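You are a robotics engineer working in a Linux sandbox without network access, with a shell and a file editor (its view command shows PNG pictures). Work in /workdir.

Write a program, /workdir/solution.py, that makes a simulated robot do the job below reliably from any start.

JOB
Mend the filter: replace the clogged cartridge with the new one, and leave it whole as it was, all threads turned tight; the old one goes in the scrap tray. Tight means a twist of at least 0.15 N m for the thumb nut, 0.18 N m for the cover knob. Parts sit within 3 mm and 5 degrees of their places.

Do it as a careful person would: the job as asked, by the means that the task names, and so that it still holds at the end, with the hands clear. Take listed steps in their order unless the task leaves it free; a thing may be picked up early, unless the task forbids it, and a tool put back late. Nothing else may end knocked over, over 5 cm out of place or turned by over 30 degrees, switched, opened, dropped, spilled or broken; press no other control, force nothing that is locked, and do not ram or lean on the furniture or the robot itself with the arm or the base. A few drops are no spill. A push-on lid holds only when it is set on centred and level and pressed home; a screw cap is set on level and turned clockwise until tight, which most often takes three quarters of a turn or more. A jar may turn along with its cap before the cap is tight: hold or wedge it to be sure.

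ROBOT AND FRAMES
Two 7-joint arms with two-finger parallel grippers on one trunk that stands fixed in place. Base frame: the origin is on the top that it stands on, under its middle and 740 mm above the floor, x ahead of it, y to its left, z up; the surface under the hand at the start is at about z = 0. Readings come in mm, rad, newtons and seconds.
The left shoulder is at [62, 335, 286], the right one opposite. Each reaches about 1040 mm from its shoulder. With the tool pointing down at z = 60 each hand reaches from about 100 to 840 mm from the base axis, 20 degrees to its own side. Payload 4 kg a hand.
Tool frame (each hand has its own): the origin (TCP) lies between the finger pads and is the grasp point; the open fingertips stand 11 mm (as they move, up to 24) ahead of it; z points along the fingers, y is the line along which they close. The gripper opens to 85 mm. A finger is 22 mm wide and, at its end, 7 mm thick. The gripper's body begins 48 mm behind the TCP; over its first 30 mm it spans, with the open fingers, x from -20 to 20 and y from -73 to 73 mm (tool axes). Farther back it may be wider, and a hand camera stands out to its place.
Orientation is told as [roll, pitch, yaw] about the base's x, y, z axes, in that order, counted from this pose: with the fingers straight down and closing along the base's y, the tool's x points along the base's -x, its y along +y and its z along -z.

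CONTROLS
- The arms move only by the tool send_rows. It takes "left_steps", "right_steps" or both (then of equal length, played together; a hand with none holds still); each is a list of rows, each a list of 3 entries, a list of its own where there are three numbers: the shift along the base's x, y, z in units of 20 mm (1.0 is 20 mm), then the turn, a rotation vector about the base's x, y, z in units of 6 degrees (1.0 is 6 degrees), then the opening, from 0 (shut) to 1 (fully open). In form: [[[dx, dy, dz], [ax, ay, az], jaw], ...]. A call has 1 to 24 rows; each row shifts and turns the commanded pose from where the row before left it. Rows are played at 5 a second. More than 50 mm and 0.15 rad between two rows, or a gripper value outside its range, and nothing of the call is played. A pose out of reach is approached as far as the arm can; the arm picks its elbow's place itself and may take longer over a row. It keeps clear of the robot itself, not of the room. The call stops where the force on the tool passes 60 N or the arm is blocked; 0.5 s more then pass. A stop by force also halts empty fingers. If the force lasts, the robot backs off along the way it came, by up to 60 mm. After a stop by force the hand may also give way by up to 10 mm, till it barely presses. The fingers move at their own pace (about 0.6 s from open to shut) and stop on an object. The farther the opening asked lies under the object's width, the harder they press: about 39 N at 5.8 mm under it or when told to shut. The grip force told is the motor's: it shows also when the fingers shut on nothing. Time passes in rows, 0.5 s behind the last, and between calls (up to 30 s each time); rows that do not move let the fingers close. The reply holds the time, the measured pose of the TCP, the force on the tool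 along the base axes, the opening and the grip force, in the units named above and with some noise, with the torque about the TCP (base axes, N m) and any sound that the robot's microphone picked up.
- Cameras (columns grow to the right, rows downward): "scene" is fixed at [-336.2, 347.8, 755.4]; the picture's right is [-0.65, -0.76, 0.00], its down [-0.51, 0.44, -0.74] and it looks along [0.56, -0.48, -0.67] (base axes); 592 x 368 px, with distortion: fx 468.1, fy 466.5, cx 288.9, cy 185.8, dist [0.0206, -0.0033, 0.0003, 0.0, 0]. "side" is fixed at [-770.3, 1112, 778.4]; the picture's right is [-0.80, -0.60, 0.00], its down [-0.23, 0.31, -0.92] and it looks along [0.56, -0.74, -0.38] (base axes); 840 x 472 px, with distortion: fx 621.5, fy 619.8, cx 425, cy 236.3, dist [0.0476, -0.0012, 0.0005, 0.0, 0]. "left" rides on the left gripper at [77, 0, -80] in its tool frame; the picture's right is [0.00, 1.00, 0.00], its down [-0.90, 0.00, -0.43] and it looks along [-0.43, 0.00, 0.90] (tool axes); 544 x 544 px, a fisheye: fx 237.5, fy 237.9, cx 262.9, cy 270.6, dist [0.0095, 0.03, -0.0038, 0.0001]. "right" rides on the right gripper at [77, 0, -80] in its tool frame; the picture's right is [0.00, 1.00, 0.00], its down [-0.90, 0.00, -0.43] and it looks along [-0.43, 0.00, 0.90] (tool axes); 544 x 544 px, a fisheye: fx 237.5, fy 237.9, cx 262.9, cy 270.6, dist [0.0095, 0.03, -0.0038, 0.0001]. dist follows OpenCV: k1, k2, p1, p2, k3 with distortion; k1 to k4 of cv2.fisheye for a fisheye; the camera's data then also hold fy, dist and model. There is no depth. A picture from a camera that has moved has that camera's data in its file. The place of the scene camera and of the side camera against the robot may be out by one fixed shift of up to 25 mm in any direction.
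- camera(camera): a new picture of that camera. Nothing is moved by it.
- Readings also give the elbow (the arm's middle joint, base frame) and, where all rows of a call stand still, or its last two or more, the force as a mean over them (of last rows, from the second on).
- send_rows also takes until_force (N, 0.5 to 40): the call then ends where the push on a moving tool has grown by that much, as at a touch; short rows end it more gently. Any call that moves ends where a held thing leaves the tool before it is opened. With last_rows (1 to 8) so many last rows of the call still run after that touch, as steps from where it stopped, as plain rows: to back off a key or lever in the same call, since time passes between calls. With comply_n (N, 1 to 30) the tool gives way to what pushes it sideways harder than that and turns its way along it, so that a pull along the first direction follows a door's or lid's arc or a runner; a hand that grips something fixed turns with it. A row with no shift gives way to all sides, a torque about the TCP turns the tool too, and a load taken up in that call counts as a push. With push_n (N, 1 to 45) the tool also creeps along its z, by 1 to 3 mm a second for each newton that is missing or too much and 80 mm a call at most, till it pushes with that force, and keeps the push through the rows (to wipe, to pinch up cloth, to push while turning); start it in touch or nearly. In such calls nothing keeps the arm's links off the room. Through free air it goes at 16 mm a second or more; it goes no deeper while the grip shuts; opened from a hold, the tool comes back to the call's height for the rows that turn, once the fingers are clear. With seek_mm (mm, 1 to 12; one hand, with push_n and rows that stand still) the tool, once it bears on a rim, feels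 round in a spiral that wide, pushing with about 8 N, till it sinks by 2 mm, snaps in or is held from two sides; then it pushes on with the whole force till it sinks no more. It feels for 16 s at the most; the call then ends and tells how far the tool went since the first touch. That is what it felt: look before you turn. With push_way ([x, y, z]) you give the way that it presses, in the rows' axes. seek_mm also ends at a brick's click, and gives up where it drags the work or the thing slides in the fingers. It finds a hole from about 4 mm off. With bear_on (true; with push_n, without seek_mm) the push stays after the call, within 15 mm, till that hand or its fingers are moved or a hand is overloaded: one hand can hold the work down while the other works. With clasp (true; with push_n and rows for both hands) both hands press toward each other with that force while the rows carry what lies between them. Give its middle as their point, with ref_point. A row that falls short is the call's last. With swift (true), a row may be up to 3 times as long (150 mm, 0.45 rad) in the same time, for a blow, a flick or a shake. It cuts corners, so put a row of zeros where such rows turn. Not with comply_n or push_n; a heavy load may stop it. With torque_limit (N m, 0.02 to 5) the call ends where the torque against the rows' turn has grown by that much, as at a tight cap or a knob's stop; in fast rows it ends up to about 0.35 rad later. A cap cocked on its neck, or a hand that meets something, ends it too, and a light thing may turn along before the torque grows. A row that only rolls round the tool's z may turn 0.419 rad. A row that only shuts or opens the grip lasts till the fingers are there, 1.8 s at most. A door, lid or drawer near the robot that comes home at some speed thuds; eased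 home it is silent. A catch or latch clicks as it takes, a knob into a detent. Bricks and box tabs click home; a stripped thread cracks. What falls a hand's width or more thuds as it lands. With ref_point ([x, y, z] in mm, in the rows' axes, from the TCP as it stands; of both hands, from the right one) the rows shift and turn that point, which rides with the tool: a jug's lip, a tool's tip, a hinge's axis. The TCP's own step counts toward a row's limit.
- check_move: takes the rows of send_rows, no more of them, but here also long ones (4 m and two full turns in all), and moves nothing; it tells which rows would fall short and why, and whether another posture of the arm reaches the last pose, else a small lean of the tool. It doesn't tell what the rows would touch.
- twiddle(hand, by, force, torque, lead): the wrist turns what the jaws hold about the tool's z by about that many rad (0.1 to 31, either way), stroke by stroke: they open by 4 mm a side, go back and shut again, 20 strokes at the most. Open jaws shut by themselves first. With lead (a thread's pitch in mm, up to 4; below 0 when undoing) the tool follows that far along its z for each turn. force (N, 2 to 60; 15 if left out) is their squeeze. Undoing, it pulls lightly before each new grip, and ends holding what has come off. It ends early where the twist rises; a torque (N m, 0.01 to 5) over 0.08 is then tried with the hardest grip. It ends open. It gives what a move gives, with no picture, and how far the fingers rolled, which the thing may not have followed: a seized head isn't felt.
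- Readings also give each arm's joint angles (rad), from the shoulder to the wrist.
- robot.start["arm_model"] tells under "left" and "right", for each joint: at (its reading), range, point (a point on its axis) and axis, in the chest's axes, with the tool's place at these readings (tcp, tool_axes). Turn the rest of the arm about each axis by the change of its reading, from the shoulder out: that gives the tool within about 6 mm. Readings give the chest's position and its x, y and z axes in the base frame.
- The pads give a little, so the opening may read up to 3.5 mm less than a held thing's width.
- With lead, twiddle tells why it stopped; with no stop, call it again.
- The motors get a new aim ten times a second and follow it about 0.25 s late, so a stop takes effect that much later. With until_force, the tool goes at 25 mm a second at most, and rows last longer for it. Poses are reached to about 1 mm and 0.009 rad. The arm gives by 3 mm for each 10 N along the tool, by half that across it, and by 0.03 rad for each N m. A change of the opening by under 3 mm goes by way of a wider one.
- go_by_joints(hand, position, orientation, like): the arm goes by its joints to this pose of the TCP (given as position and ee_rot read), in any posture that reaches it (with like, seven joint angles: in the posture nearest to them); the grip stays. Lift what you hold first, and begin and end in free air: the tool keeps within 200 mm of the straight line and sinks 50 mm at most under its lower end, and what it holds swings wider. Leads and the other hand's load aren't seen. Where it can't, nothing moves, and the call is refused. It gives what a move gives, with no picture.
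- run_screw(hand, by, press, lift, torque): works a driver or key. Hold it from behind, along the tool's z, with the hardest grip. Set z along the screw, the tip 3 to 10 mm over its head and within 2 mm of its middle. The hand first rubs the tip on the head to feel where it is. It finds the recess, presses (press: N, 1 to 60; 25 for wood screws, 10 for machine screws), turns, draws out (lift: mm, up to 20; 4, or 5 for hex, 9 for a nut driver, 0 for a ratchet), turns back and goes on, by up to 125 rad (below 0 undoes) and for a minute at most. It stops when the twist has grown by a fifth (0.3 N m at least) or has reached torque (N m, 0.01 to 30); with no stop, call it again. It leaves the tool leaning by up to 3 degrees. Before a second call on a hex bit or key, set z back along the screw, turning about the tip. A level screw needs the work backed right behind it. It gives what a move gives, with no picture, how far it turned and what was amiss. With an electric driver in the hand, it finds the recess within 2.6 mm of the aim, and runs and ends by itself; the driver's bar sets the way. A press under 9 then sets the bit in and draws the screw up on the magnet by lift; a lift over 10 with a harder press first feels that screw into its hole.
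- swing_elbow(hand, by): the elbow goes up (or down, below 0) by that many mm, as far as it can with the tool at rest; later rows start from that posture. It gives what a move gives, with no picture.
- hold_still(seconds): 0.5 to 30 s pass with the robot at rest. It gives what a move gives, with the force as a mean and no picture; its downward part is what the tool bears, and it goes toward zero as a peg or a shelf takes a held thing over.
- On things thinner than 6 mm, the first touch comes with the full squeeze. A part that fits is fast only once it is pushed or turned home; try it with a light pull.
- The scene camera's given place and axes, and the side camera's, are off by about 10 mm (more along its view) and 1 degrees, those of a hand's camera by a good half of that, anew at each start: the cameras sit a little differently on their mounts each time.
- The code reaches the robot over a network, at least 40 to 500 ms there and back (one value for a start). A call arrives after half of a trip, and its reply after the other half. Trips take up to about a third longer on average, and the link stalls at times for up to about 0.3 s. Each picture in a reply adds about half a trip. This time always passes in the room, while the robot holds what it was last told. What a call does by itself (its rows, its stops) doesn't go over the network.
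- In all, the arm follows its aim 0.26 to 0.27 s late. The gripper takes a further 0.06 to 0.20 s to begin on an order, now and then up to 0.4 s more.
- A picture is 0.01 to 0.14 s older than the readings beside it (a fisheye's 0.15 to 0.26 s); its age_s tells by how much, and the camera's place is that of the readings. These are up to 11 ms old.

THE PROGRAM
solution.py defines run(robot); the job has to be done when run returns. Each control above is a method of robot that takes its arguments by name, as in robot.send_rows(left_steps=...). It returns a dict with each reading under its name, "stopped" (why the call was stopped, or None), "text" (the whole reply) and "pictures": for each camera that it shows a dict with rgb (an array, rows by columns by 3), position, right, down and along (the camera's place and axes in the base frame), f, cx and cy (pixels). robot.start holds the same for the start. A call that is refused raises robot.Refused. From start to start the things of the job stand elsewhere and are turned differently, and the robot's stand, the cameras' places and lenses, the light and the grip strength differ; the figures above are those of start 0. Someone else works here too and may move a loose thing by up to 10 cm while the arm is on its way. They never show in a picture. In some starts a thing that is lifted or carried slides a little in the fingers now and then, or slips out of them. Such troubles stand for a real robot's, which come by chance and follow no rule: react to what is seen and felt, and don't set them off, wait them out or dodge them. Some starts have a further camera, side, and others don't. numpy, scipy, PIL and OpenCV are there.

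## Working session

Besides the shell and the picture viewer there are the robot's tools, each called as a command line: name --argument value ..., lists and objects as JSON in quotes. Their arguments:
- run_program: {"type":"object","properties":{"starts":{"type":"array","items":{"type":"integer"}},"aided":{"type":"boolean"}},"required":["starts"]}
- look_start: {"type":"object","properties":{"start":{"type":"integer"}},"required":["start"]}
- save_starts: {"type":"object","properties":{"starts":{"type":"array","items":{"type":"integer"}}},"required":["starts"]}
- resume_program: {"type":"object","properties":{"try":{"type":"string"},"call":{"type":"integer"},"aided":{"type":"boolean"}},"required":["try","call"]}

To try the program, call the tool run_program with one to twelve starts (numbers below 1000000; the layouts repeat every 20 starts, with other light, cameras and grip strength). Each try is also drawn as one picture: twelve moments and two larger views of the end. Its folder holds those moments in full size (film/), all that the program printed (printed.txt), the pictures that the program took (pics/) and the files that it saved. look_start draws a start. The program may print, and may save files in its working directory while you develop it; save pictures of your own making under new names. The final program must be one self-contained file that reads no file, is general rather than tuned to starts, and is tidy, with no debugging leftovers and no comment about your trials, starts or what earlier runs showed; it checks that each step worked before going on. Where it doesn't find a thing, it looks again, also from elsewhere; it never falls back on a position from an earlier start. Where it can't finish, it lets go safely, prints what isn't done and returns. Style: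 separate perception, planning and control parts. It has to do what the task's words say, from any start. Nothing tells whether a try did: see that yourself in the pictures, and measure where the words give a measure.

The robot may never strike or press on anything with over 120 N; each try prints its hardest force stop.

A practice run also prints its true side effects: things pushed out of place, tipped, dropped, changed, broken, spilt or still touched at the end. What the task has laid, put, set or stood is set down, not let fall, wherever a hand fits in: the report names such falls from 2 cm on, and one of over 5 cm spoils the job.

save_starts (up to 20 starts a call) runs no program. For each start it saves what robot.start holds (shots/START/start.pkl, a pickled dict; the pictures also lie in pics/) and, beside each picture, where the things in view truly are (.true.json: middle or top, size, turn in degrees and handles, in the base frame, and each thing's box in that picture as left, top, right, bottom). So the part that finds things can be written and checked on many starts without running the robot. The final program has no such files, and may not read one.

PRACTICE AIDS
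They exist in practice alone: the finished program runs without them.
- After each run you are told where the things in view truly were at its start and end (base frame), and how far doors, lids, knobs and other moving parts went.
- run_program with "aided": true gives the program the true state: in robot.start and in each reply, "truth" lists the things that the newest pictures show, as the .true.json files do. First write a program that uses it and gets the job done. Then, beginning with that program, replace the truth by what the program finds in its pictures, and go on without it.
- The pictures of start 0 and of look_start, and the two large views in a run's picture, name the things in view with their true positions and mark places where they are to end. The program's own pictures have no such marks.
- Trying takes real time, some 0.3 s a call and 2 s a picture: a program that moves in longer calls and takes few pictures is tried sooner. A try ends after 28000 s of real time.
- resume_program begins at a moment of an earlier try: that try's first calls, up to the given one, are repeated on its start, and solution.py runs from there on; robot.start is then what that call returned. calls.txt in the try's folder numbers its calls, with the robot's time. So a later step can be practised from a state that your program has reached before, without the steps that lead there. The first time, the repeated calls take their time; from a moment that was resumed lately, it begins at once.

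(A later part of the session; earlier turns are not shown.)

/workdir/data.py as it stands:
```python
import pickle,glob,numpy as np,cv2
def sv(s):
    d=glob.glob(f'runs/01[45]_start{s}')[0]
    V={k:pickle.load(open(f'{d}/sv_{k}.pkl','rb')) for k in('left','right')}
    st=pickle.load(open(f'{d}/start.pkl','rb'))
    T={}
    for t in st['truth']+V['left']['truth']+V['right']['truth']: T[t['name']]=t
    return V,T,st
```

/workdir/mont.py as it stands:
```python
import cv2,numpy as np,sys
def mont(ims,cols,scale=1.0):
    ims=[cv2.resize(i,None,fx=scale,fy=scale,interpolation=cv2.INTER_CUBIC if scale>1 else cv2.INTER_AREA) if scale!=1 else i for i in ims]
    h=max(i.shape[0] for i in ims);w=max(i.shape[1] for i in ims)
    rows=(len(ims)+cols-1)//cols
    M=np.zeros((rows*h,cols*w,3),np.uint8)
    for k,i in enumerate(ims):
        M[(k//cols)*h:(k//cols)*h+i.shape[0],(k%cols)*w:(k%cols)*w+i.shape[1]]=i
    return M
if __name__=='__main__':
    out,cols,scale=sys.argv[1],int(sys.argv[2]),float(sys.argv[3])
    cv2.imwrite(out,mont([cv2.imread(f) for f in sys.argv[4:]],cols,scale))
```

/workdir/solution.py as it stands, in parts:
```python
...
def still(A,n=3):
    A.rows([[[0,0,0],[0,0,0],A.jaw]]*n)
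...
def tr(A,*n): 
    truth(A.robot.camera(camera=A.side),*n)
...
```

View /workdir/v/a.png

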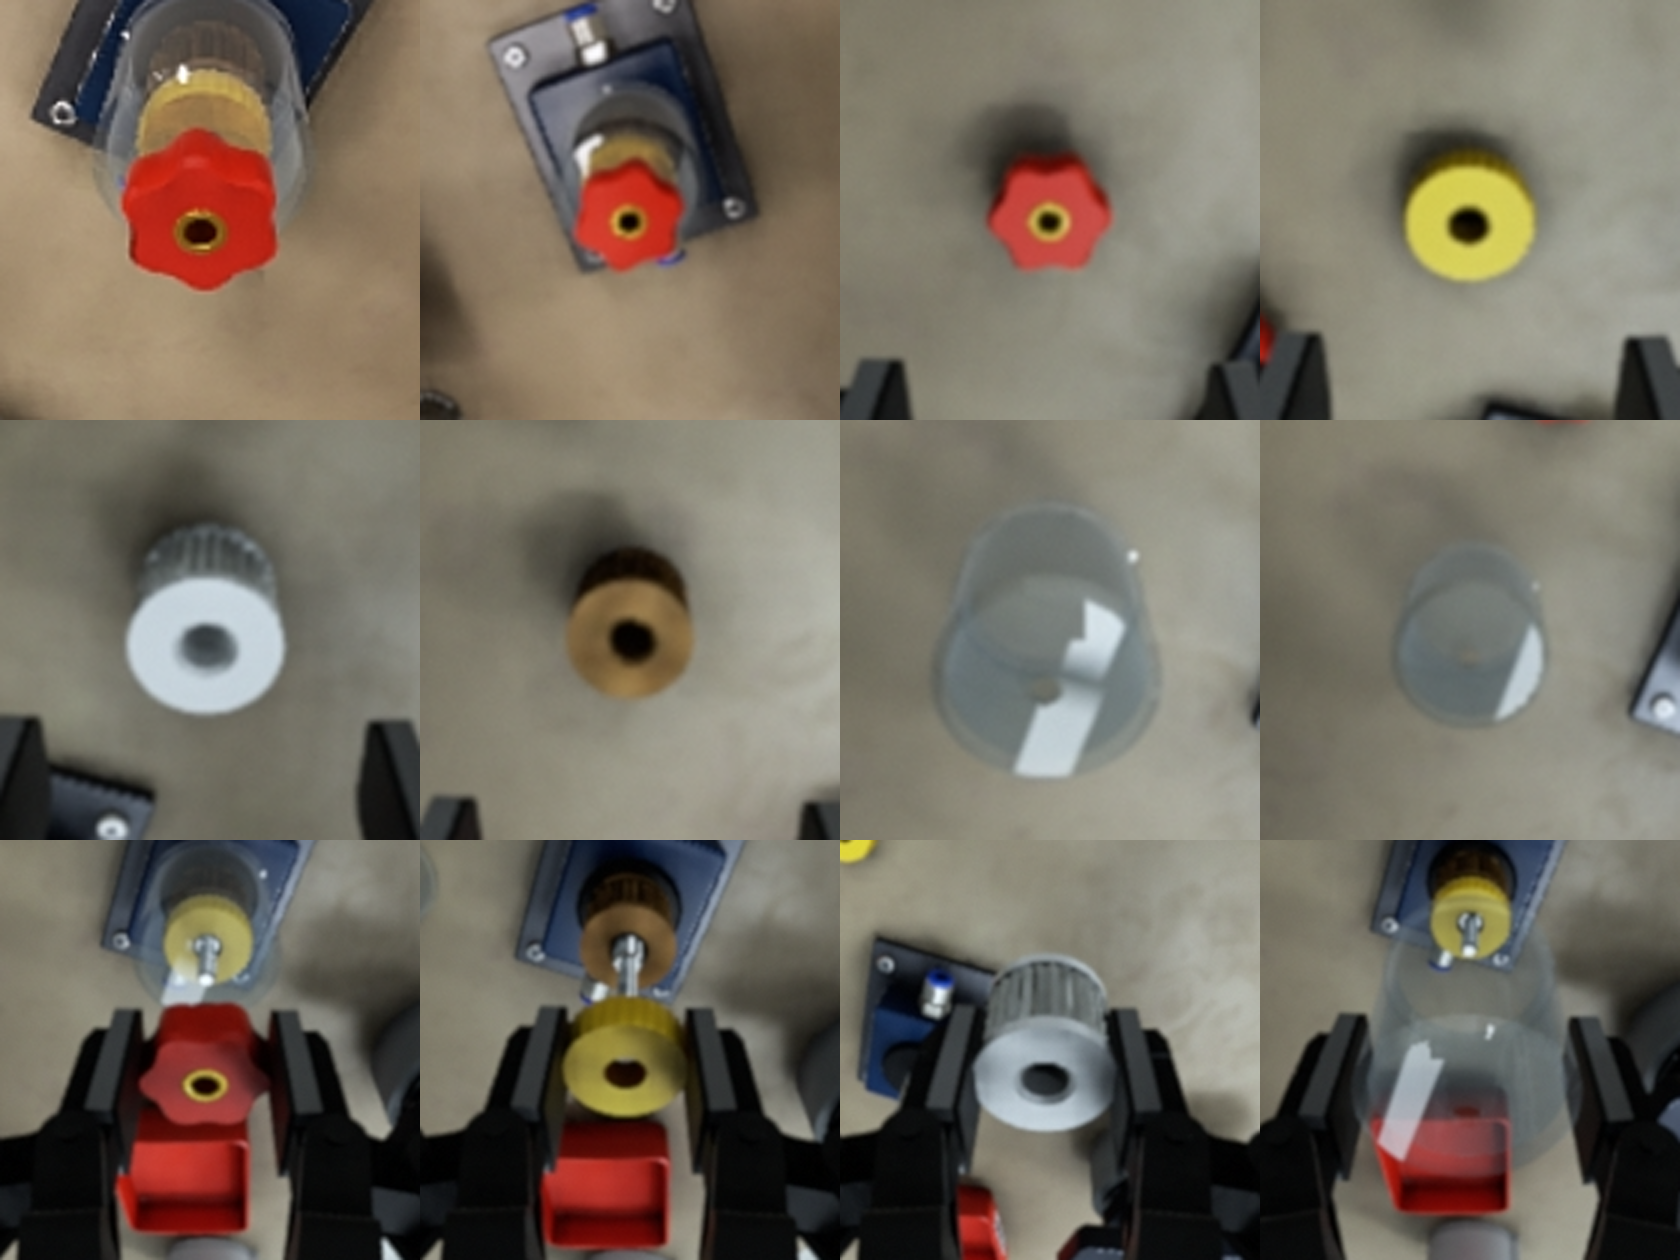

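```bash
cd /workdir
cat > src/a_head.py <<'EOF'
"""Mend the vacuum filter: take it apart, swap the cartridge, scrap the old one and build it up tight.

Lengths are in mm, angles in rad, forces in N, and places in the base frame, with the bench at z = 0.
The file has four parts: perception, planning, control, and the job that ties them together.
"""
from typing import NamedTuple

import cv2
import numpy as np
from scipy import ndimage
from scipy.optimize import least_squares
from scipy.spatial.transform import Rotation


class Part(NamedTuple):
    """A part of the filter: a body of revolution with a bore for the stud."""
    name: str
    colour: str
    radius: float
    height: float
    bore: float         # radius of the ring that shows in the middle of its top
    width: float        # what the jaws read when they hold it
    grip: float         # height of the TCP over its foot when it is held
    seat: float         # height of its foot in the whole filter
    squeeze: float      # how far under its width the jaws are sent
    pitch: float = 0.0
    twist: float = 0.0  # N m that it is tightened with
    lobes: int = 0


KNOB = Part('cover knob', 'red', 15.3, 22, 5.2, 29.4, 28, 97, 29, pitch=1.0, twist=0.33, lobes=6)
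COVER = Part('cover', 'clear', 26, 61, 3.5, 51, 56, 36, 9)
NUT = Part('thumb nut', 'yellow', 16, 12, 5, 31.5, 25.5, 74, 31, pitch=1.5, twist=0.30)
OLD = Part('clogged cartridge', 'brown', 17, 32, 6.5, 33.5, 36, 42, 16)
NEW = Part('new cartridge', 'white', 17, 32, 6.5, 33.5, 36, 42, 16)

STUD_TIP = 109.0
BLOCK_RADIUS, BLOCK_HEIGHT = 72.0, 42.0
TRAY_SIZE, TRAY_HEIGHT, TRAY_FLOOR = np.array([130.0, 100.0]), 35.0, 4.0


class Failure(Exception):
    """A step of the job did not work."""


def unit(angle):
    return np.stack([np.cos(angle), np.sin(angle)], -1)


def at_height(xy, z):
    xy = np.asarray(xy, float)
    return np.concatenate([xy, np.broadcast_to(z, xy.shape[:-1])[..., None]], -1)


def wrapped(angle, period=2 * np.pi):
    return (angle + period / 2) % period - period / 2


def apart(a, b):
    return np.linalg.norm(np.asarray(a)[..., :2] - np.asarray(b)[..., :2], axis=-1)

EOF
cat > src/b_perception.py <<'EOF'

# ======================================================================================================
# Perception
# ======================================================================================================

CELL = 4.0
GRID = np.stack(np.meshgrid(np.arange(-160, 800, CELL), np.arange(-760, 760, CELL), indexing='ij'), -1)


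def ramp(value, low, high):
    return np.clip((value - low) / (high - low), 0, 1)


def ring_mean(image, inner, outer):
    """The mean of a map on GRID over a ring round each cell."""
    reach = int(outer / CELL)
    distance = np.hypot(*np.mgrid[-reach:reach + 1, -reach:reach + 1]) * CELL
    kernel = ((distance >= inner) & (distance <= outer)).astype(np.float32)
    return cv2.filter2D(image.astype(np.float32), -1, kernel / kernel.sum())


def distance_to(mask):
    return ndimage.distance_transform_edt(~mask) * CELL


def cells_of(xy):
    index = np.rint((np.asarray(xy)[..., :2] - GRID[0, 0]) / CELL).astype(int)
    return np.clip(index[..., 0], 0, GRID.shape[0] - 1), np.clip(index[..., 1], 0, GRID.shape[1] - 1)


def project(picture, mount, points):
    """Pixels of points in a fisheye picture; mount is the camera's error, a shift and a turn."""
    axes = np.array([picture['right'], picture['down'], picture['along']], float)
    local = (points - np.asarray(picture['position'], float)) @ axes.T - mount[:3]
    x, y, z = np.moveaxis(local @ Rotation.from_rotvec(mount[3:]).as_matrix(), -1, 0)
    off_axis = np.maximum(np.hypot(x, y), 1e-9)
    angle = np.minimum(np.arctan2(off_axis, z), 1.8)
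    scale = angle * np.polyval([*picture['dist'][3::-1], 1], angle ** 2) / off_axis
    return np.stack([picture['cx'] + picture['f'] * x * scale, picture['cy'] + picture['fy'] * y * scale], -1)


class Lens:
    """A hand camera's seat on its mount, found from sightings of things that stood still."""

    def __init__(self):
        self.mount = np.zeros(6)
        self.calibrated = False

    def calibrate(self, pictures, points):
        """Takes where one point seemed to be in each picture, and returns where it is."""
        pixels = [project(picture, self.mount, point) for picture, point in zip(pictures, points)]
        spread = np.array([4, 4, 6, 0.01, 0.01, 0.01])

        def misfit(x):
            point = at_height(x[6:], points[0][2])
            errors = [project(picture, x[:6], point) - pixel for picture, pixel in zip(pictures, pixels)]
            return np.concatenate([np.ravel(errors) / 0.25, x[:6] / spread])

        best = least_squares(misfit, np.r_[self.mount, points[-1][:2]], loss='soft_l1', f_scale=2,
                             x_scale=np.r_[spread, 4, 4])
        self.mount = best.x[:6]
        return best.x[6:]


class View:
    """A hand camera's picture, with its colours told against that of the bench."""

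    def __init__(self, picture, lens, bench_points):
        self.picture, self.lens = picture, lens
        self.position = np.asarray(picture['position'], float)
        log = np.log(cv2.GaussianBlur(np.asarray(picture['rgb'], np.float32), (0, 0), 0.6) + 8)
        tone = np.dstack([log.mean(2), log[..., 0] - log[..., 1], log[..., 1] - log[..., 2]])
        blobs = ndimage.label(tone[..., 0] < 3.7)[0]
        blind = np.isin(blobs, np.r_[blobs[0], blobs[-1]]) & (blobs > 0)
        self.open = (~ndimage.binary_dilation(blind, iterations=4)).astype(np.float32)
        self.tone = tone - self._bench_tone(tone, bench_points)
        light, red, yellow = np.moveaxis(self.tone, -1, 0)
        warm = cv2.GaussianBlur(red + yellow, (0, 0), 0.8)
        cool = ramp(-warm, 0.07, 0.15)
        self.colours = {
            'bench': (1 - ramp(-warm, 0.10, 0.16)) * (1 - ramp(np.maximum(red, yellow), 0.15, 0.25))
            * (1 - ramp(-red, 0.10, 0.16)) * ramp(light, -1.4, -1.0),
            'red': ramp(red, 0.2, 0.4) * ramp(red - yellow, 0.1, 0.3),
            'yellow': ramp(yellow, 0.2, 0.4) * ramp(yellow - red, 0.1, 0.3),
            'brown': ramp(warm, 0.2, 0.4) * (1 - ramp(red - yellow, 0.25, 0.45)) * ramp(red, 0.03, 0.1),
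            'white': cool * ramp(light, -0.3, 0.1),
            'clear': ramp(-warm, 0.03, 0.10) * ramp(light, -0.9, -0.5),
            'steel': cool * (1 - ramp(light, 0.0, 0.3)),
        }

    def _bench_tone(self, tone, bench_points):
        points = at_height(bench_points, 0)
        samples = self.sample(tone, points)[self.sample(self.open, points) > 0.9]
        if len(samples) < 50:
            samples = tone[self.open > 0][::20]
        middle = np.median(samples, 0)
        for width in (0.15, 0.1, 0.06):
            alike = np.abs(samples - middle)[:, 1:].sum(1) < width
            middle = np.median(samples[alike], 0) if alike.any() else middle
        return middle

    def pixels(self, points):
        return project(self.picture, self.lens.mount, points)

    def sample(self, image, points):
        pixels = self.pixels(points).astype(np.float32)
        flat = pixels.reshape(-1, 2)
        rows = np.resize(flat, (-(-len(flat) // 1024), 1024, 2))
        values = cv2.remap(image.astype(np.float32), rows, None, cv2.INTER_LINEAR)
        return values.reshape(-1, *image.shape[2:])[:len(flat)].reshape(pixels.shape[:-1] + image.shape[2:])

    def plan(self, colour, z):
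        """A colour's map on GRID, as if all that is seen lay at height z."""
        return self.sample(self.colours[colour] * self.open, at_height(GRID, z))

    def sees(self, z):
        return self.sample(self.open, at_height(GRID, z))


def filter_score(view):
    """How much each cell looks like a red knob over a steel block on the open bench."""
    red = view.plan('red', KNOB.seat + KNOB.height)
    knob = ring_mean(red, 6, 13) * (1 - ring_mean(red, 26, 34)) ** 2
    return knob * ring_mean(view.plan('steel', 20), 25, 50) ** 0.5 * ring_mean(view.plan('bench', 0), 80, 110)


def part_score(view, part):
    """How much each cell looks like the part standing on the bench."""
    top = view.plan(part.colour, part.height)
    score = ring_mean(top, part.bore + 1, part.radius - 2)
    score *= ring_mean(view.plan('bench', part.height / 2), part.radius + 10, part.radius + 26)
    if part.colour == 'white':
        light = view.sample(view.tone[..., 0], at_height(GRID, part.height))
        face = ring_mean(light, part.bore + 1, part.radius - 2)
        score *= 0.3 + 0.7 * ramp(face - ring_mean(light, 0, 4), 0, 0.25)
    return score


def likely_places(views, score, z, count=3):
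    """The best cells by a score, over all views that see them: a list of (score, place)."""
    total, weight = 0, 0.3
    for view in views:
        closeness = view.sees(z) / (1 + (apart(GRID, view.position) / 450) ** 4)
        total = total + closeness * ndimage.uniform_filter(ndimage.maximum_filter(score(view), 3), 3)
        weight = weight + closeness
    total = total / weight
    places = []
    for _ in range(count):
        best = np.unravel_index(np.argmax(total), total.shape)
        places.append((float(total[best]), GRID[best]))
        total = np.where(apart(GRID, GRID[best]) < 50, 0, total)
    return places


class Tray(NamedTuple):
    centre: np.ndarray
    heading: float

    def depth(self, xy):
        """How far points lie inside the tray's outline."""
        local = (xy - self.centre) @ np.array([unit(self.heading), unit(self.heading + np.pi / 2)]).T
        return (TRAY_SIZE / 2 - np.abs(local)).min(-1)


def find_tray(views):
    """The red patch that is most like the tray in size, or None."""
    best, least = None, 45.0
    for view in views:
        rim, foot = (ndimage.binary_fill_holes(ndimage.binary_closing(view.plan('red', z) > 0.5, iterations=2))
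                     for z in (TRAY_HEIGHT, 8))
        blobs, count = ndimage.label(ndimage.binary_opening(rim & foot, iterations=3))
        for blob in range(1, count + 1):
            points = GRID[blobs == blob].astype(np.float32)
            centre, size, degrees = cv2.minAreaRect(points)
            heading = np.radians(degrees) + (np.pi / 2 if size[1] > size[0] else 0)
            area = len(points) * CELL ** 2
            misfit = (np.abs(np.sort(size)[::-1] + CELL - TRAY_SIZE).sum() + 40 * abs(1 - area / TRAY_SIZE.prod())
                      + apart(centre, view.position) / 40)
            if misfit < least:
                best, least = Tray(np.array(centre), heading), misfit
    return best


class Fix(NamedTuple):
    """Where a part was seen, which way a lobe of it points, and how well the picture bore that out."""
    place: np.ndarray
    phase: float
    edges: float
    colour: float

    @property
    def sure(self):
        return self.edges > 0.45 and self.colour > 0.5


def outline(part, toward, phase):
    """Points on the edges of a standing part that show from the given side, and their outward normals."""
    angles = np.linspace(0, 2 * np.pi, 48, endpoint=False)
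    wave = 1.3 if part.lobes else 0.0
    radius = part.radius + wave * np.cos(part.lobes * (angles - phase))
    lean = np.arctan(wave * part.lobes * np.sin(part.lobes * (angles - phase)) / radius)
    points = [at_height(radius[:, None] * unit(angles), part.height),
              at_height(part.bore * unit(angles[::2]), part.height)]
    normals = [unit(angles + lean), unit(angles[::2])]
    if part.colour == 'clear':
        points[1], normals[1] = points[1][::3], normals[1][::3]
        near = toward + np.linspace(-1.2, 1.2, 20)
        points.append(at_height(part.radius * unit(near), 0))
        normals.append(unit(near))
    return np.concatenate(points), at_height(np.concatenate(normals), 0)


def fit_part(view, part, guess, foot, reach=10.0):
    """Lays a standing part's outline on the edges in the picture, within reach of the guess."""
    weights = np.array([0.35, 2.5, 2.5] if part.colour == 'clear' else [1.0, 1.0, 1.0], np.float32)
    tone = cv2.GaussianBlur(view.tone * weights, (0, 0), 1.2 if part.colour == 'clear' else 0.7)
    along_u, along_v = (cv2.Sobel(tone, cv2.CV_32F, *order) / 8 for order in ((1, 0), (0, 1)))
    faint = 0.025 if part.colour == 'clear' else 0.06
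    toward = np.arctan2(*(view.position[:2] - guess)[::-1])

    def strength(places, phase):
        points, normals = outline(part, toward, phase)
        origin = at_height(places.mean(0), foot) + points
        tangent = view.pixels(origin + np.cross([0, 0, 0.5], normals)) - view.pixels(origin)
        tangent /= np.linalg.norm(tangent, axis=-1, keepdims=True)
        points = at_height(places, foot)[:, None] + points
        step = view.sample(along_u, points) * tangent[:, 1:] - view.sample(along_v, points) * tangent[:, :1]
        step = np.linalg.norm(step, axis=-1)
        return (step / (step + faint)).mean(1)

    place, phase, edges = np.array(guess, float), 0.0, 0.0
    lobe = 2 * np.pi / max(part.lobes, 1)
    for span, pace, turns in ((reach, 1.0, np.arange(6) / 6), (1.2, 0.3, np.linspace(-0.15, 0.15, 7)),
                              (0.3, 0.06, np.linspace(-0.04, 0.04, 5))):
        steps = np.arange(-span, span + pace / 2, pace)
        places = place + np.stack(np.meshgrid(steps, steps), -1).reshape(-1, 2)
        phases = phase + lobe * turns if part.lobes else [0.0]
        scores = np.array([strength(places, each) for each in phases])
        which, where = np.unravel_index(np.argmax(scores), scores.shape)
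        place, phase, edges = places[where], phases[which], float(scores[which, where])
    face = place + (part.radius + part.bore) / 2 * unit(np.linspace(0, 2 * np.pi, 24))
    colour = view.sample(view.colours[part.colour], at_height(face, foot + part.height)).mean()
    return Fix(place, phase, edges, float(colour))

EOF
cat > build.py <<'EOF'
import sys,glob
src=''.join(open(f).read() for f in sorted(glob.glob('/workdir/src/[a-y]_*.py')))
open('/workdir/lib.py','w').write(src)
if len(sys.argv)>1:
    for extra in sys.argv[1:]:
        if extra!='final': src+='\n\n'+open(f'/workdir/src/{extra}.py').read()
    open('/workdir/solution.py','w').write(src.rstrip('\n')+'\n')
EOF
python3 build.py
cat > t2.py <<'EOF'
from data import *
from lib import *
import time
FRONT=GRID[(GRID[...,0]>60)&(GRID[...,0]<400)&(abs(GRID[...,1])<350)][::7]
for s in range(20,40):
    V,T,_=sv(s);t=time.time()
    views=[View(P,Lens(),FRONT) for P in V.values()]
    F=likely_places(views,filter_score,119);C=likely_places(views,lambda v:part_score(v,NEW),32);tr=find_tray(views)
    f=lambda L,n:' '.join('%.2f(%3.0f)'%(a,apart(p,T[n]['centre'])) for a,p in L)
    print(s,f(F,'cover knob'),'|',f(C,'new cartridge'),'|',tr and (np.round(tr.centre-T['vac scrap']['top'][:2]),round(float(np.degrees(wrapped(tr.heading-np.radians(T['vac scrap']['yaw']),np.pi))))),'%.1fs'%(time.time()-t))
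EOF
python3 t2.py
```

```text
20 nan(455) nan(423) nan(396) | 0.67(  3) 0.31(383) 0.23(518) | (array([ 2., -5.]), 1) 0.7s
21 nan(1099) nan(1052) nan(1006) | 0.61(  4) 0.31(127) 0.29(226) | (array([ 4., -0.]), 1) 0.7s
22 nan(976) nan(929) nan(882) | 0.53( 12) 0.29(372) 0.25(191) | (array([6., 7.]), 0) 0.7s
23 nan(672) nan(631) nan(592) | 0.58(  1) 0.36(354) 0.23(361) | (array([ 1., -1.]), 0) 0.7s
24 nan(1096) nan(1049) nan(1002) | 0.68( 11) 0.26(220) 0.25(503) | (array([-3.,  4.]), 0) 0.5s
25 nan(714) nan(669) nan(625) | 0.82(  3) 0.30(472) 0.24(437) | (array([2., 1.]), 0) 0.5s
26 nan(1099) nan(1052) nan(1006) | 0.81(  7) 0.29(343) 0.29(264) | (array([-5., -3.]), 1) 0.5s
27 nan(1007) nan(959) nan(912) | 0.70( 12) 0.26(287) 0.26(567) | (array([-7.,  7.]), 1) 0.5s
28 nan(770) nan(724) nan(679) | 0.63(  2) 0.25(239) 0.25(548) | (array([-2.,  8.]), 0) 0.6s
29 nan(939) nan(890) nan(841) | 0.82(  3) 0.29(361) 0.26(327) | (array([ 1., -9.]), 0) 0.4s
30 nan(910) nan(862) nan(815) | 0.79(  9) 0.30(232) 0.29( 92) | (array([10., -0.]), 2) 0.4s
31 nan(1027) nan(981) nan(935) | 0.74(  5) 0.28(274) 0.23(175) | (array([ 4., -3.]), 0) 0.4s
32 nan(628) nan(586) nan(545) | 0.66(  4) 0.32(228) 0.22(328) | (array([1., 7.]), 1) 0.4s
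33 nan(1099) nan(1052) nan(1006) | 0.59(  4) 0.28(257) 0.24(293) | (array([-7., -4.]), 0) 0.4s
34 nan(930) nan(884) nan(838) | 0.85( 11) 0.28(202) 0.25(477) | (array([ 2., -2.]), 0) 0.4s
35 nan(729) nan(689) nan(651) | 0.80(  5) 0.33(550) 0.29(368) | (array([ -3., -21.]), 0) 0.3s
36 nan(699) nan(658) nan(618) | 0.74(  8) 0.28(135) 0.22( 81) | (array([-5., -1.]), 1) 0.3s
37 nan(1096) nan(1049) nan(1002) | 0.71(  9) 0.32(312) 0.31(507) | (array([  1., -11.]), 0) 0.4s
38 nan(398) nan(376) nan(360) | 0.54(  7) 0.24(228) 0.23(501) | (array([ -3., -13.]), 1) 0.4s
39 nan(1067) nan(1020) nan(974) | 0.85(  4) 0.33(251) 0.24(163) | (array([ 3., -2.]), 1) 0.4s/workdir/lib.py:185: RuntimeWarning: invalid value encountered in sqrt
  return knob * ring_mean(view.plan('steel', 20), 25, 50) ** 0.5 * ring_mean(view.plan('bench', 0), 80, 110)
```

```bash
cd /workdir && python3 - <<'EOF'
import re
s=open('src/b_perception.py').read()
s=s.replace("return knob * ring_mean(view.plan('steel', 20), 25, 50) ** 0.5 * ring_mean(view.plan('bench', 0), 80, 110)",
"return knob * ramp(ring_mean(view.plan('steel', 20), 25, 50), 0, 0.4) * ring_mean(view.plan('bench', 0), 80, 110)")
s=s.replace("score *= ring_mean(view.plan('bench', part.height / 2), part.radius + 10, part.radius + 26)",
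"score *= ramp(ring_mean(view.plan('bench', part.height / 2), part.radius + 8, part.radius + 24), 0.3, 0.9)")
open('src/b_perception.py','w').write(s)
EOF
python3 build.py; python3 t2.py
cat > t3.py <<'EOF'
from data import *
from lib import *
from mont import mont
FRONT=GRID[(GRID[...,0]>60)&(GRID[...,0]<400)&(abs(GRID[...,1])<350)][::7]
ims=[]
for s in range(20,40):
    V,T,_=sv(s)
    views=[View(P,Lens(),FRONT) for P in V.values()]
    a,b=[v.plan('bench',0) for v in views]
    r=np.maximum(*[v.plan('red',35) for v in views])
    im=(np.dstack([a,b,np.maximum(r,np.minimum(a,b))])*255).astype(np.uint8)[::-1,::-1].copy()
    cv2.putText(im,str(s),(4,16),0,0.55,(0,255,255),1);ims.append(im)
cv2.imwrite('v/a.png',mont(ims,5))
EOF
python3 t3.py
```

```text
20 0.81(  3) 0.35(333) 0.15(314) | 0.68(  3) 0.20(383) 0.17(371) | (array([ 2., -5.]), 1) 0.4s
21 0.62(  3) 0.15(256) 0.07(182) | 0.58(  6) 0.17(628) 0.17(433) | (array([ 4., -0.]), 1) 0.4s
22 0.54(  7) 0.26(259) 0.19(328) | 0.55( 10) 0.22(187) 0.18(372) | (array([6., 7.]), 0) 0.4s
23 0.73(  4) 0.26(319) 0.16(303) | 0.59(  3) 0.24(334) 0.15(341) | (array([ 1., -1.]), 0) 0.4s
24 0.37(  9) 0.16(151) 0.06(248) | 0.61( 11) 0.16(449) 0.14(606) | (array([-3.,  4.]), 0) 0.4s
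25 0.85(  3) 0.36(340) 0.18(344) | 0.84(  4) 0.20(456) 0.17(398) | (array([2., 1.]), 0) 0.4s
26 0.63(  4) 0.12(241) 0.06(171) | 0.83(  7) 0.18(268) 0.15(343) | (array([-5., -3.]), 1) 0.4s
27 0.77(  6) 0.19(256) 0.11(294) | 0.73( 10) 0.17(305) 0.14(559) | (array([-7.,  7.]), 1) 0.3s
28 0.74(  3) 0.36(297) 0.14(320) | 0.65(  2) 0.18(375) 0.17(239) | (array([-2.,  8.]), 0) 0.3s
29 0.68( 11) 0.20(369) 0.11(283) | 0.83(  3) 0.18(362) 0.16(298) | (array([ 1., -9.]), 0) 0.4s
30 0.64(  7) 0.27(290) 0.12(289) | 0.80(  9) 0.20( 92) 0.19(233) | (array([10., -0.]), 2) 0.4s
31 0.63(  9) 0.22(322) 0.12(266) | 0.75(  5) 0.16(240) 0.15(263) | (array([ 4., -3.]), 0) 0.4s
32 0.67(  6) 0.31(314) 0.15(307) | 0.71(  4) 0.19(220) 0.16(163) | (array([1., 7.]), 1) 0.4s
33 0.29(  6) 0.14(185) 0.08(237) | 0.57(  4) 0.17(252) 0.15(513) | (array([-7., -4.]), 0) 0.4s
34 0.83(  6) 0.25(227) 0.13(216) | 0.85( 11) 0.22(202) 0.15(475) | (array([ 2., -2.]), 0) 0.4s
35 0.77(  8) 0.23(284) 0.13(275) | 0.82(  5) 0.23(368) 0.18(347) | (array([ -3., -21.]), 0) 0.4s
36 0.75(  6) 0.24(285) 0.10(249) | 0.74(  8) 0.17(141) 0.17(309) | (array([-5., -1.]), 1) 0.4s
37 0.70( 12) 0.14(185) 0.07(173) | 0.73(  9) 0.19(250) 0.19(313) | (array([  1., -11.]), 0) 0.4s
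38 0.49(  6) 0.38(218) 0.11(309) | 0.54(  7) 0.19(208) 0.18(504) | (array([ -3., -13.]), 1) 0.3s
39 0.61(  5) 0.15(262) 0.09( 62) | 0.86(  4) 0.17(251) 0.16(347) | (array([ 3., -2.]), 1) 0.4s
```

View /workdir/v/a.png

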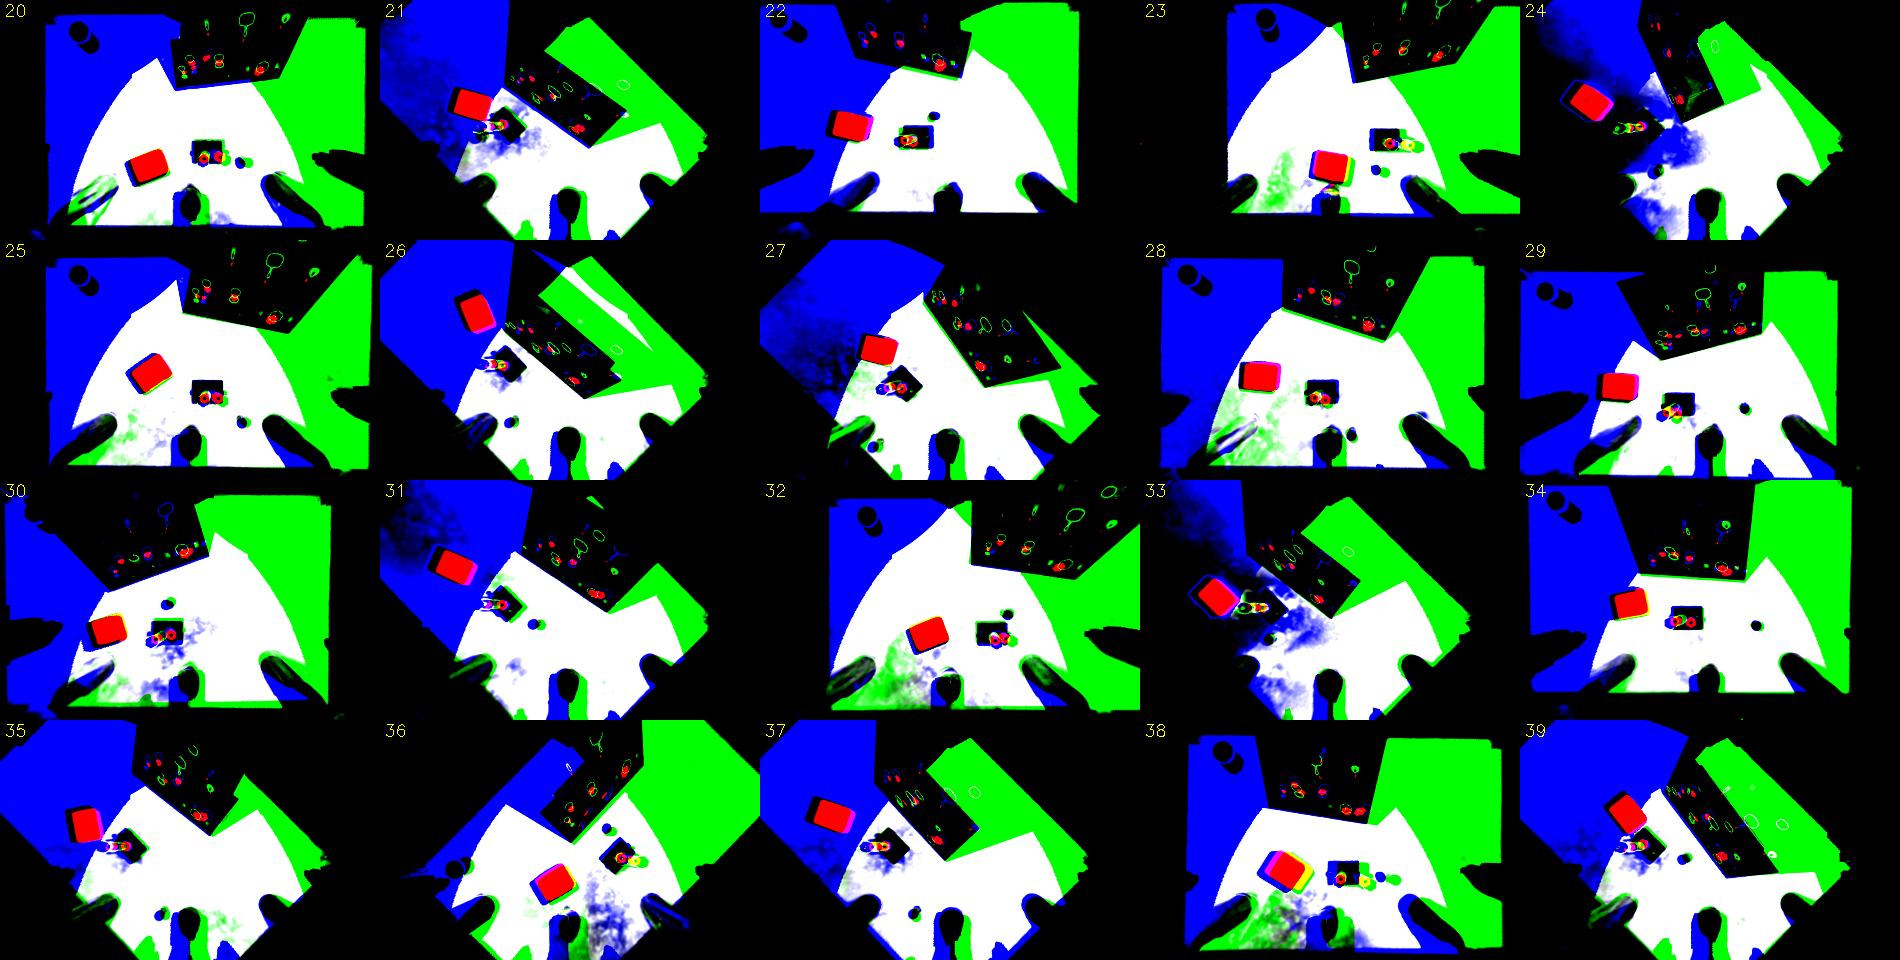

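```bash
cd /workdir && cat > t4.py <<'EOF'
from data import *
from lib import *
from mont import mont
FRONT=GRID[(GRID[...,0]>60)&(GRID[...,0]<400)&(abs(GRID[...,1])<350)][::7]
ims=[]
for s,k in ((24,'left'),(24,'right'),(33,'left'),(36,'right')):
    V,T,_=sv(s);v=View(V[k],Lens(),FRONT)
    w=cv2.GaussianBlur(v.tone[...,1]+v.tone[...,2],(0,0),0.8)
    t=cv2.GaussianBlur(v.tone*np.array([1,2,2],np.float32),(0,0),1.2)
    g=np.sqrt((cv2.Sobel(t,-1,1,0)**2+cv2.Sobel(t,-1,0,1)**2).sum(2))/8
    ims+=[V[k]['rgb'][:400,:,::-1],cv2.applyColorMap(np.clip((w+0.3)/0.4*255,0,255).astype(np.uint8),cv2.COLORMAP_TURBO)[:400],cv2.applyColorMap(np.clip(g/0.06*255,0,255).astype(np.uint8),cv2.COLORMAP_TURBO)[:400]]
cv2.imwrite('v/a.png',mont(ims,3))
EOF
python3 t4.py
```

```text
(no output)
```

View /workdir/v/a.png

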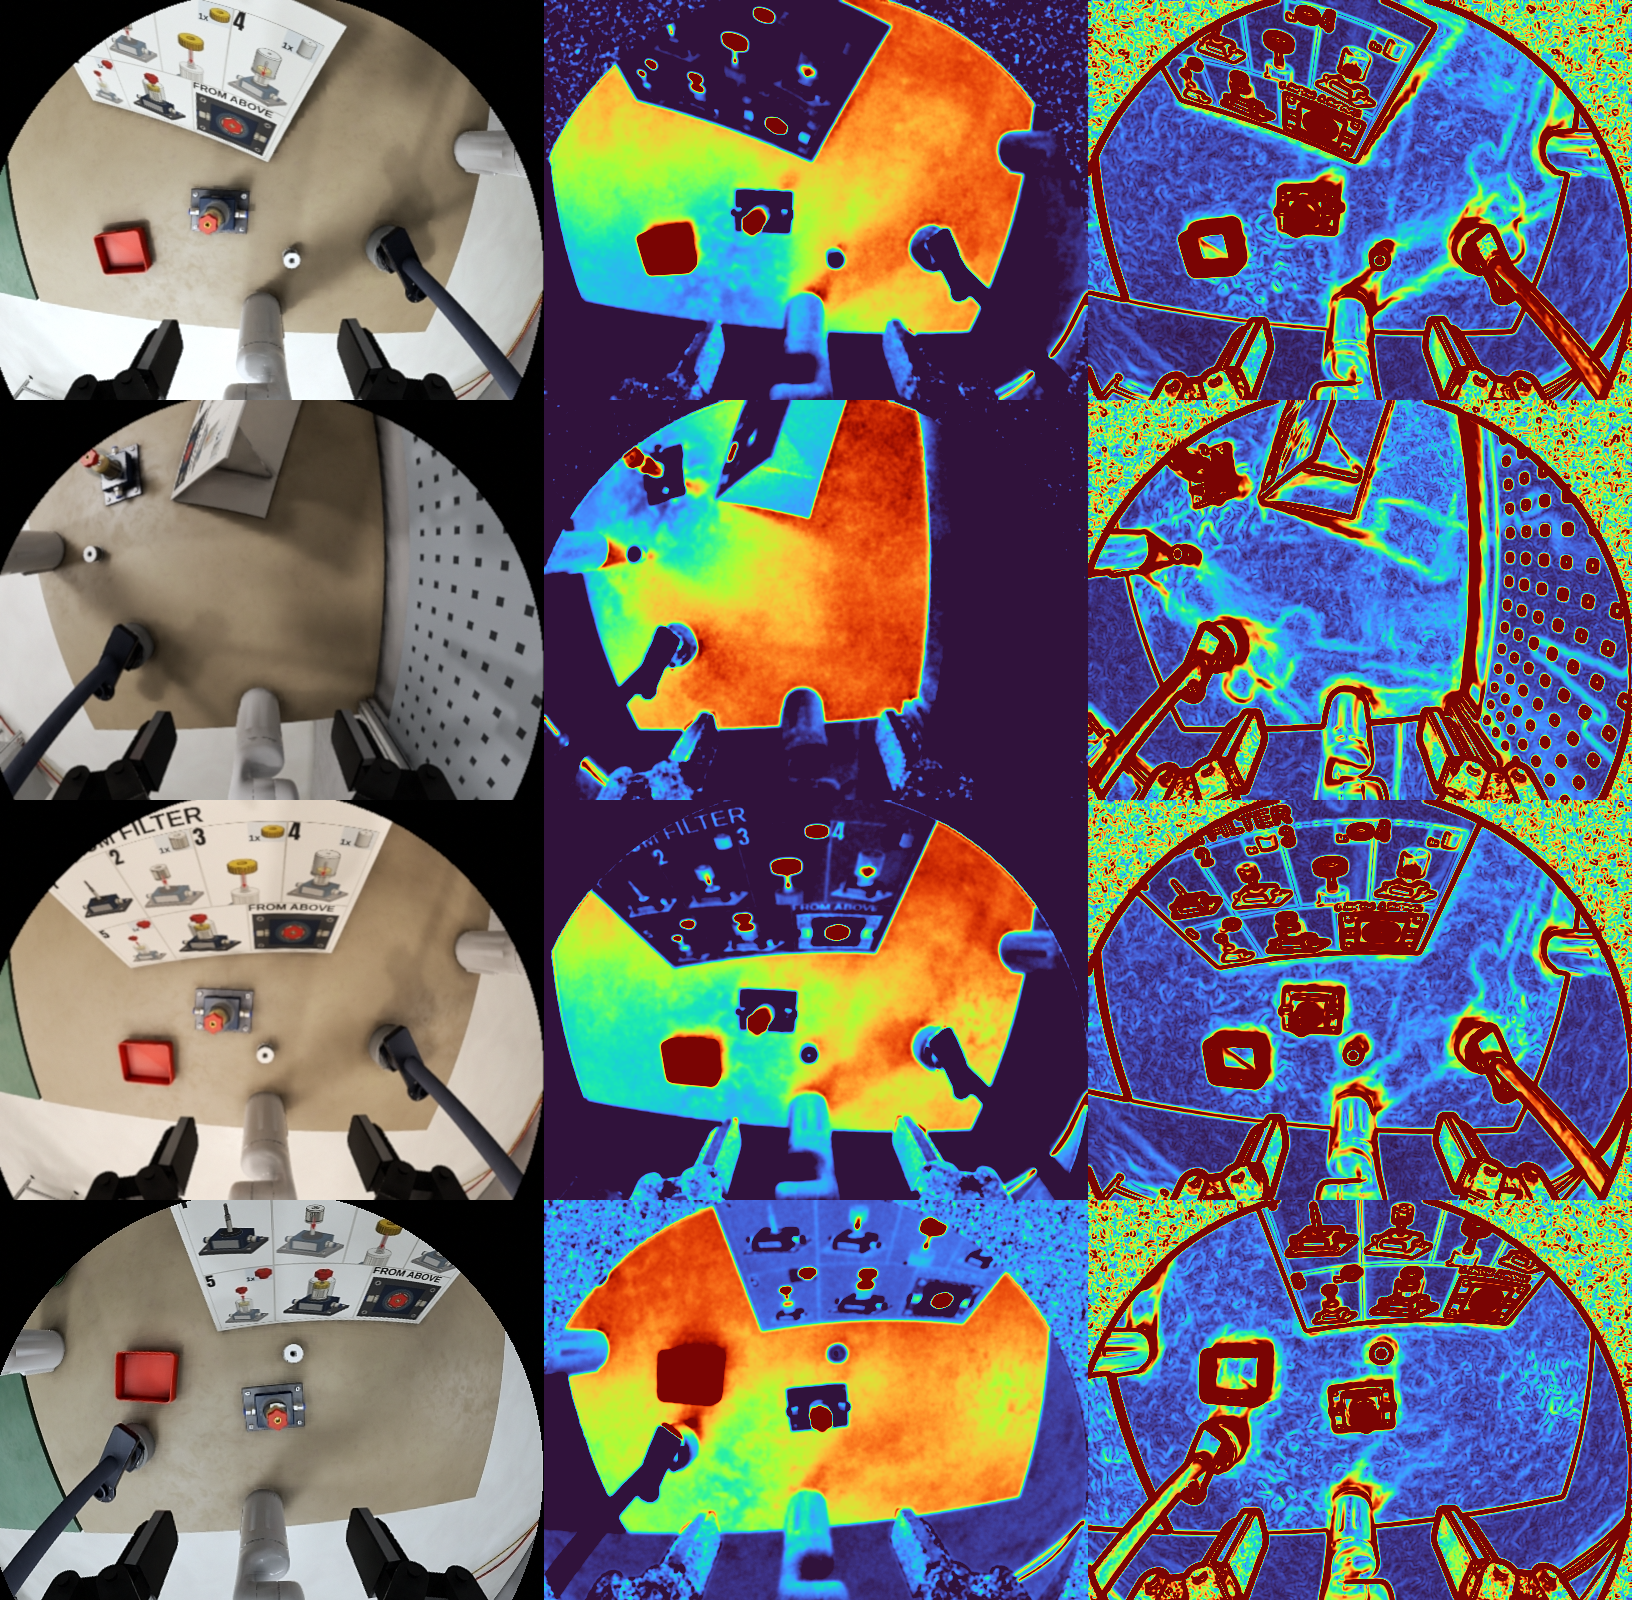

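```bash
cd /workdir && python3 - <<'EOF'
s=open('src/b_perception.py').read()
a=s.index('class View:');b=s.index('    def pixels(self, points):')
s=s[:a]+'''def slopes(image, blur):
    smooth = cv2.GaussianBlur(image.astype(np.float32), (0, 0), blur)
    return [cv2.Sobel(smooth, cv2.CV_32F, *order) / 8 for order in ((1, 0), (0, 1))]


def spread_out(image, mask):
    """A smooth image that follows the given one where the mask is set."""
    small = cv2.resize(np.dstack([image * mask[..., None], mask]).astype(np.float32), (68, 68),
                       interpolation=cv2.INTER_AREA)
    small = cv2.GaussianBlur(small, (0, 0), 4) + 0.02 * cv2.GaussianBlur(small, (0, 0), 20)
    return cv2.resize(small[..., :-1] / (small[..., -1:] + 1e-9), mask.shape[::-1])


class View:
    """A hand camera's picture. Its tone is log lightness, redness and yellowness, told against the bench's."""

    def __init__(self, picture, lens, bench_points):
        self.picture, self.lens = picture, lens
        self.position = np.asarray(picture['position'], float)
        log = np.log(cv2.GaussianBlur(np.asarray(picture['rgb'], np.float32), (0, 0), 0.6) + 8)
        tone = np.dstack([log.mean(2), log[..., 0] - log[..., 1], log[..., 1] - log[..., 2]])
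        blobs = ndimage.label(tone[..., 0] < 3.6)[0]
        blind = np.isin(blobs, np.r_[blobs[0], blobs[-1]]) & (blobs > 0)
        self.open = ~ndimage.binary_dilation(blind, iterations=4)
        tone -= self._usual_tone(tone, bench_points)
        bench = self._bench_region(tone)
        local = spread_out(tone, bench)
        self.tone = tone - spread_out(tone, bench & ((tone - local)[..., 1:].sum(2) > -0.04))
        light, red, yellow = np.moveaxis(self.tone, -1, 0)
        warm = cv2.GaussianBlur(red + yellow, (0, 0), 0.8)
        like_bench = (warm > -0.08) & (np.maximum(red, yellow) < 0.15) & (red > -0.1) & (light > -1.2)
        self.colours = {
            'bench': like_bench & ndimage.binary_dilation(bench, iterations=12),
            'red': ramp(red, 0.2, 0.4) * ramp(red - yellow, 0.1, 0.3),
            'yellow': ramp(yellow, 0.2, 0.4) * ramp(yellow - red, 0.1, 0.3),
            'brown': ramp(warm, 0.2, 0.4) * (1 - ramp(red - yellow, 0.25, 0.45)) * ramp(red, 0.03, 0.1),
            'white': ramp(-warm, 0.04, 0.12) * ramp(light, -0.3, 0.1),
            'clear': ramp(-warm, 0.02, 0.08) * ramp(light, -0.9, -0.5),
            'steel': ramp(-warm, 0.07, 0.15) * (1 - ramp(light, 0.0, 0.3)),
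        }

    def _usual_tone(self, tone, bench_points):
        points = at_height(bench_points, 0)
        samples = self.sample(tone, points)[self.sample(self.open, points) > 0.9]
        if len(samples) < 50:
            samples = tone[self.open][::20]
        middle = np.median(samples, 0)
        for width in (0.15, 0.1, 0.06):
            alike = np.abs(samples - middle)[:, 1:].sum(1) < width
            middle = np.median(samples[alike], 0) if alike.any() else middle
        return middle

    def _bench_region(self, tone):
        """The edgeless patches that have the usual colour in good part; sheen pales the rest of them."""
        steep = np.linalg.norm(np.dstack(slopes(tone * [1, 2, 2], 1.2)), axis=2)
        usual = self.open & (np.abs(tone[..., 1:]).sum(2) < 0.07) & (tone[..., 0] > -1.2)
        limit = max(0.04, 2.8 * np.median(steep[usual])) if usual.any() else 0.04
        blobs = ndimage.label(ndimage.binary_erosion(self.open & (steep < limit), iterations=2))[0]
        area, votes = np.bincount(blobs.ravel()), np.bincount(blobs.ravel(), usual.ravel())
        return ((votes > 100) & (votes > 0.2 * area))[blobs] & (blobs > 0)

'''+s[b:]
s=s.replace('''    weights = np.array([0.35, 2.5, 2.5] if part.colour == 'clear' else [1.0, 1.0, 1.0], np.float32)
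    tone = cv2.GaussianBlur(view.tone * weights, (0, 0), 1.2 if part.colour == 'clear' else 0.7)
    along_u, along_v = (cv2.Sobel(tone, cv2.CV_32F, *order) / 8 for order in ((1, 0), (0, 1)))
    faint = 0.025 if part.colour == 'clear' else 0.06
''','''    weights, blur, faint = ([0.35, 2.5, 2.5], 1.2, 0.025) if part.colour == 'clear' else (1, 0.7, 0.06)
    along_u, along_v = slopes(view.tone * weights, blur)
''')
open('src/b_perception.py','w').write(s)
EOF
python3 build.py; python3 t2.py; python3 t3.py
```

```text
20 0.81(  3) 0.32(333) 0.14(314) | 0.66(  3) 0.21(395) 0.15(361) | (array([ 2., -5.]), 1) 1.0s
21 0.65(  3) 0.15(256) 0.08(182) | 0.58(  6) 0.17(628) 0.17(433) | (array([ 4., -0.]), 0) 1.1s
22 0.54(  7) 0.25(285) 0.23(259) | 0.56( 14) 0.22(187) 0.15(361) | (array([6., 7.]), 0) 1.0s
23 0.71(  4) 0.22(324) 0.14(303) | 0.59(  3) 0.25(334) 0.15(341) | (array([ 1., -0.]), 0) 0.9s
24 0.68( 12) 0.16(151) 0.08(248) | 0.83( 11) 0.20(220) 0.16(449) | (array([-3.,  5.]), 0) 1.0s
25 0.85(  3) 0.34(340) 0.17(344) | 0.82(  3) 0.21(456) 0.17(399) | (array([2., 1.]), 0) 0.9s
26 0.64(  3) 0.11(241) 0.06(171) | 0.73(  7) 0.15(483) 0.15(640) | (array([-5., -3.]), 1) 0.9s
27 0.78(  6) 0.19(256) 0.11(294) | 0.20(  9) 0.16(755) 0.15(542) | (array([-7.,  7.]), 0) 1.0s
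28 0.75(  3) 0.35(297) 0.14(320) | 0.59(  2) 0.19(375) 0.16(558) | (array([-2.,  8.]), 0) 1.0s
29 0.68( 11) 0.19(369) 0.10(283) | 0.83(  3) 0.16(306) 0.14(409) | (array([ 1., -9.]), -1) 1.0s
30 0.67(  7) 0.25(290) 0.11(289) | 0.80(  9) 0.19(249) 0.15(601) | (array([10., -0.]), 2) 1.0s
31 0.64(  8) 0.21(322) 0.12(266) | 0.74(  5) 0.16(405) 0.15(280) | (array([ 5., -3.]), 0) 0.9s
32 0.66(  6) 0.28(314) 0.13(307) | 0.67(  4) 0.20(220) 0.16(162) | (array([1., 7.]), 1) 0.9s
33 0.70(  6) 0.14(185) 0.10(237) | 0.77(  6) 0.16(272) 0.15(513) | (array([-7., -4.]), 0) 1.0s
34 0.82(  6) 0.24(227) 0.12(216) | 0.85( 11) 0.18(202) 0.14(502) | (array([ 2., -2.]), 0) 1.0s
35 0.78(  8) 0.23(284) 0.12(275) | 0.82(  5) 0.21(362) 0.16(371) | (array([ -3., -21.]), 0) 1.1s
36 0.75(  6) 0.23(285) 0.09(249) | 0.74(  8) 0.17(141) 0.13(539) | (array([-5., -1.]), 1) 1.0s
37 0.76( 12) 0.14(185) 0.07(173) | 0.72(  9) 0.19(419) 0.16(250) | (array([  1., -11.]), 0) 1.0s
38 0.48(  6) 0.37(218) 0.10( 46) | 0.53(  7) 0.19(208) 0.18(504) | (array([ -3., -13.]), 0) 1.1s
39 0.61(  5) 0.14(262) 0.10( 62) | 0.85(  4) 0.16(347) 0.15(395) | (array([ 3., -2.]), 1) 1.0s
```

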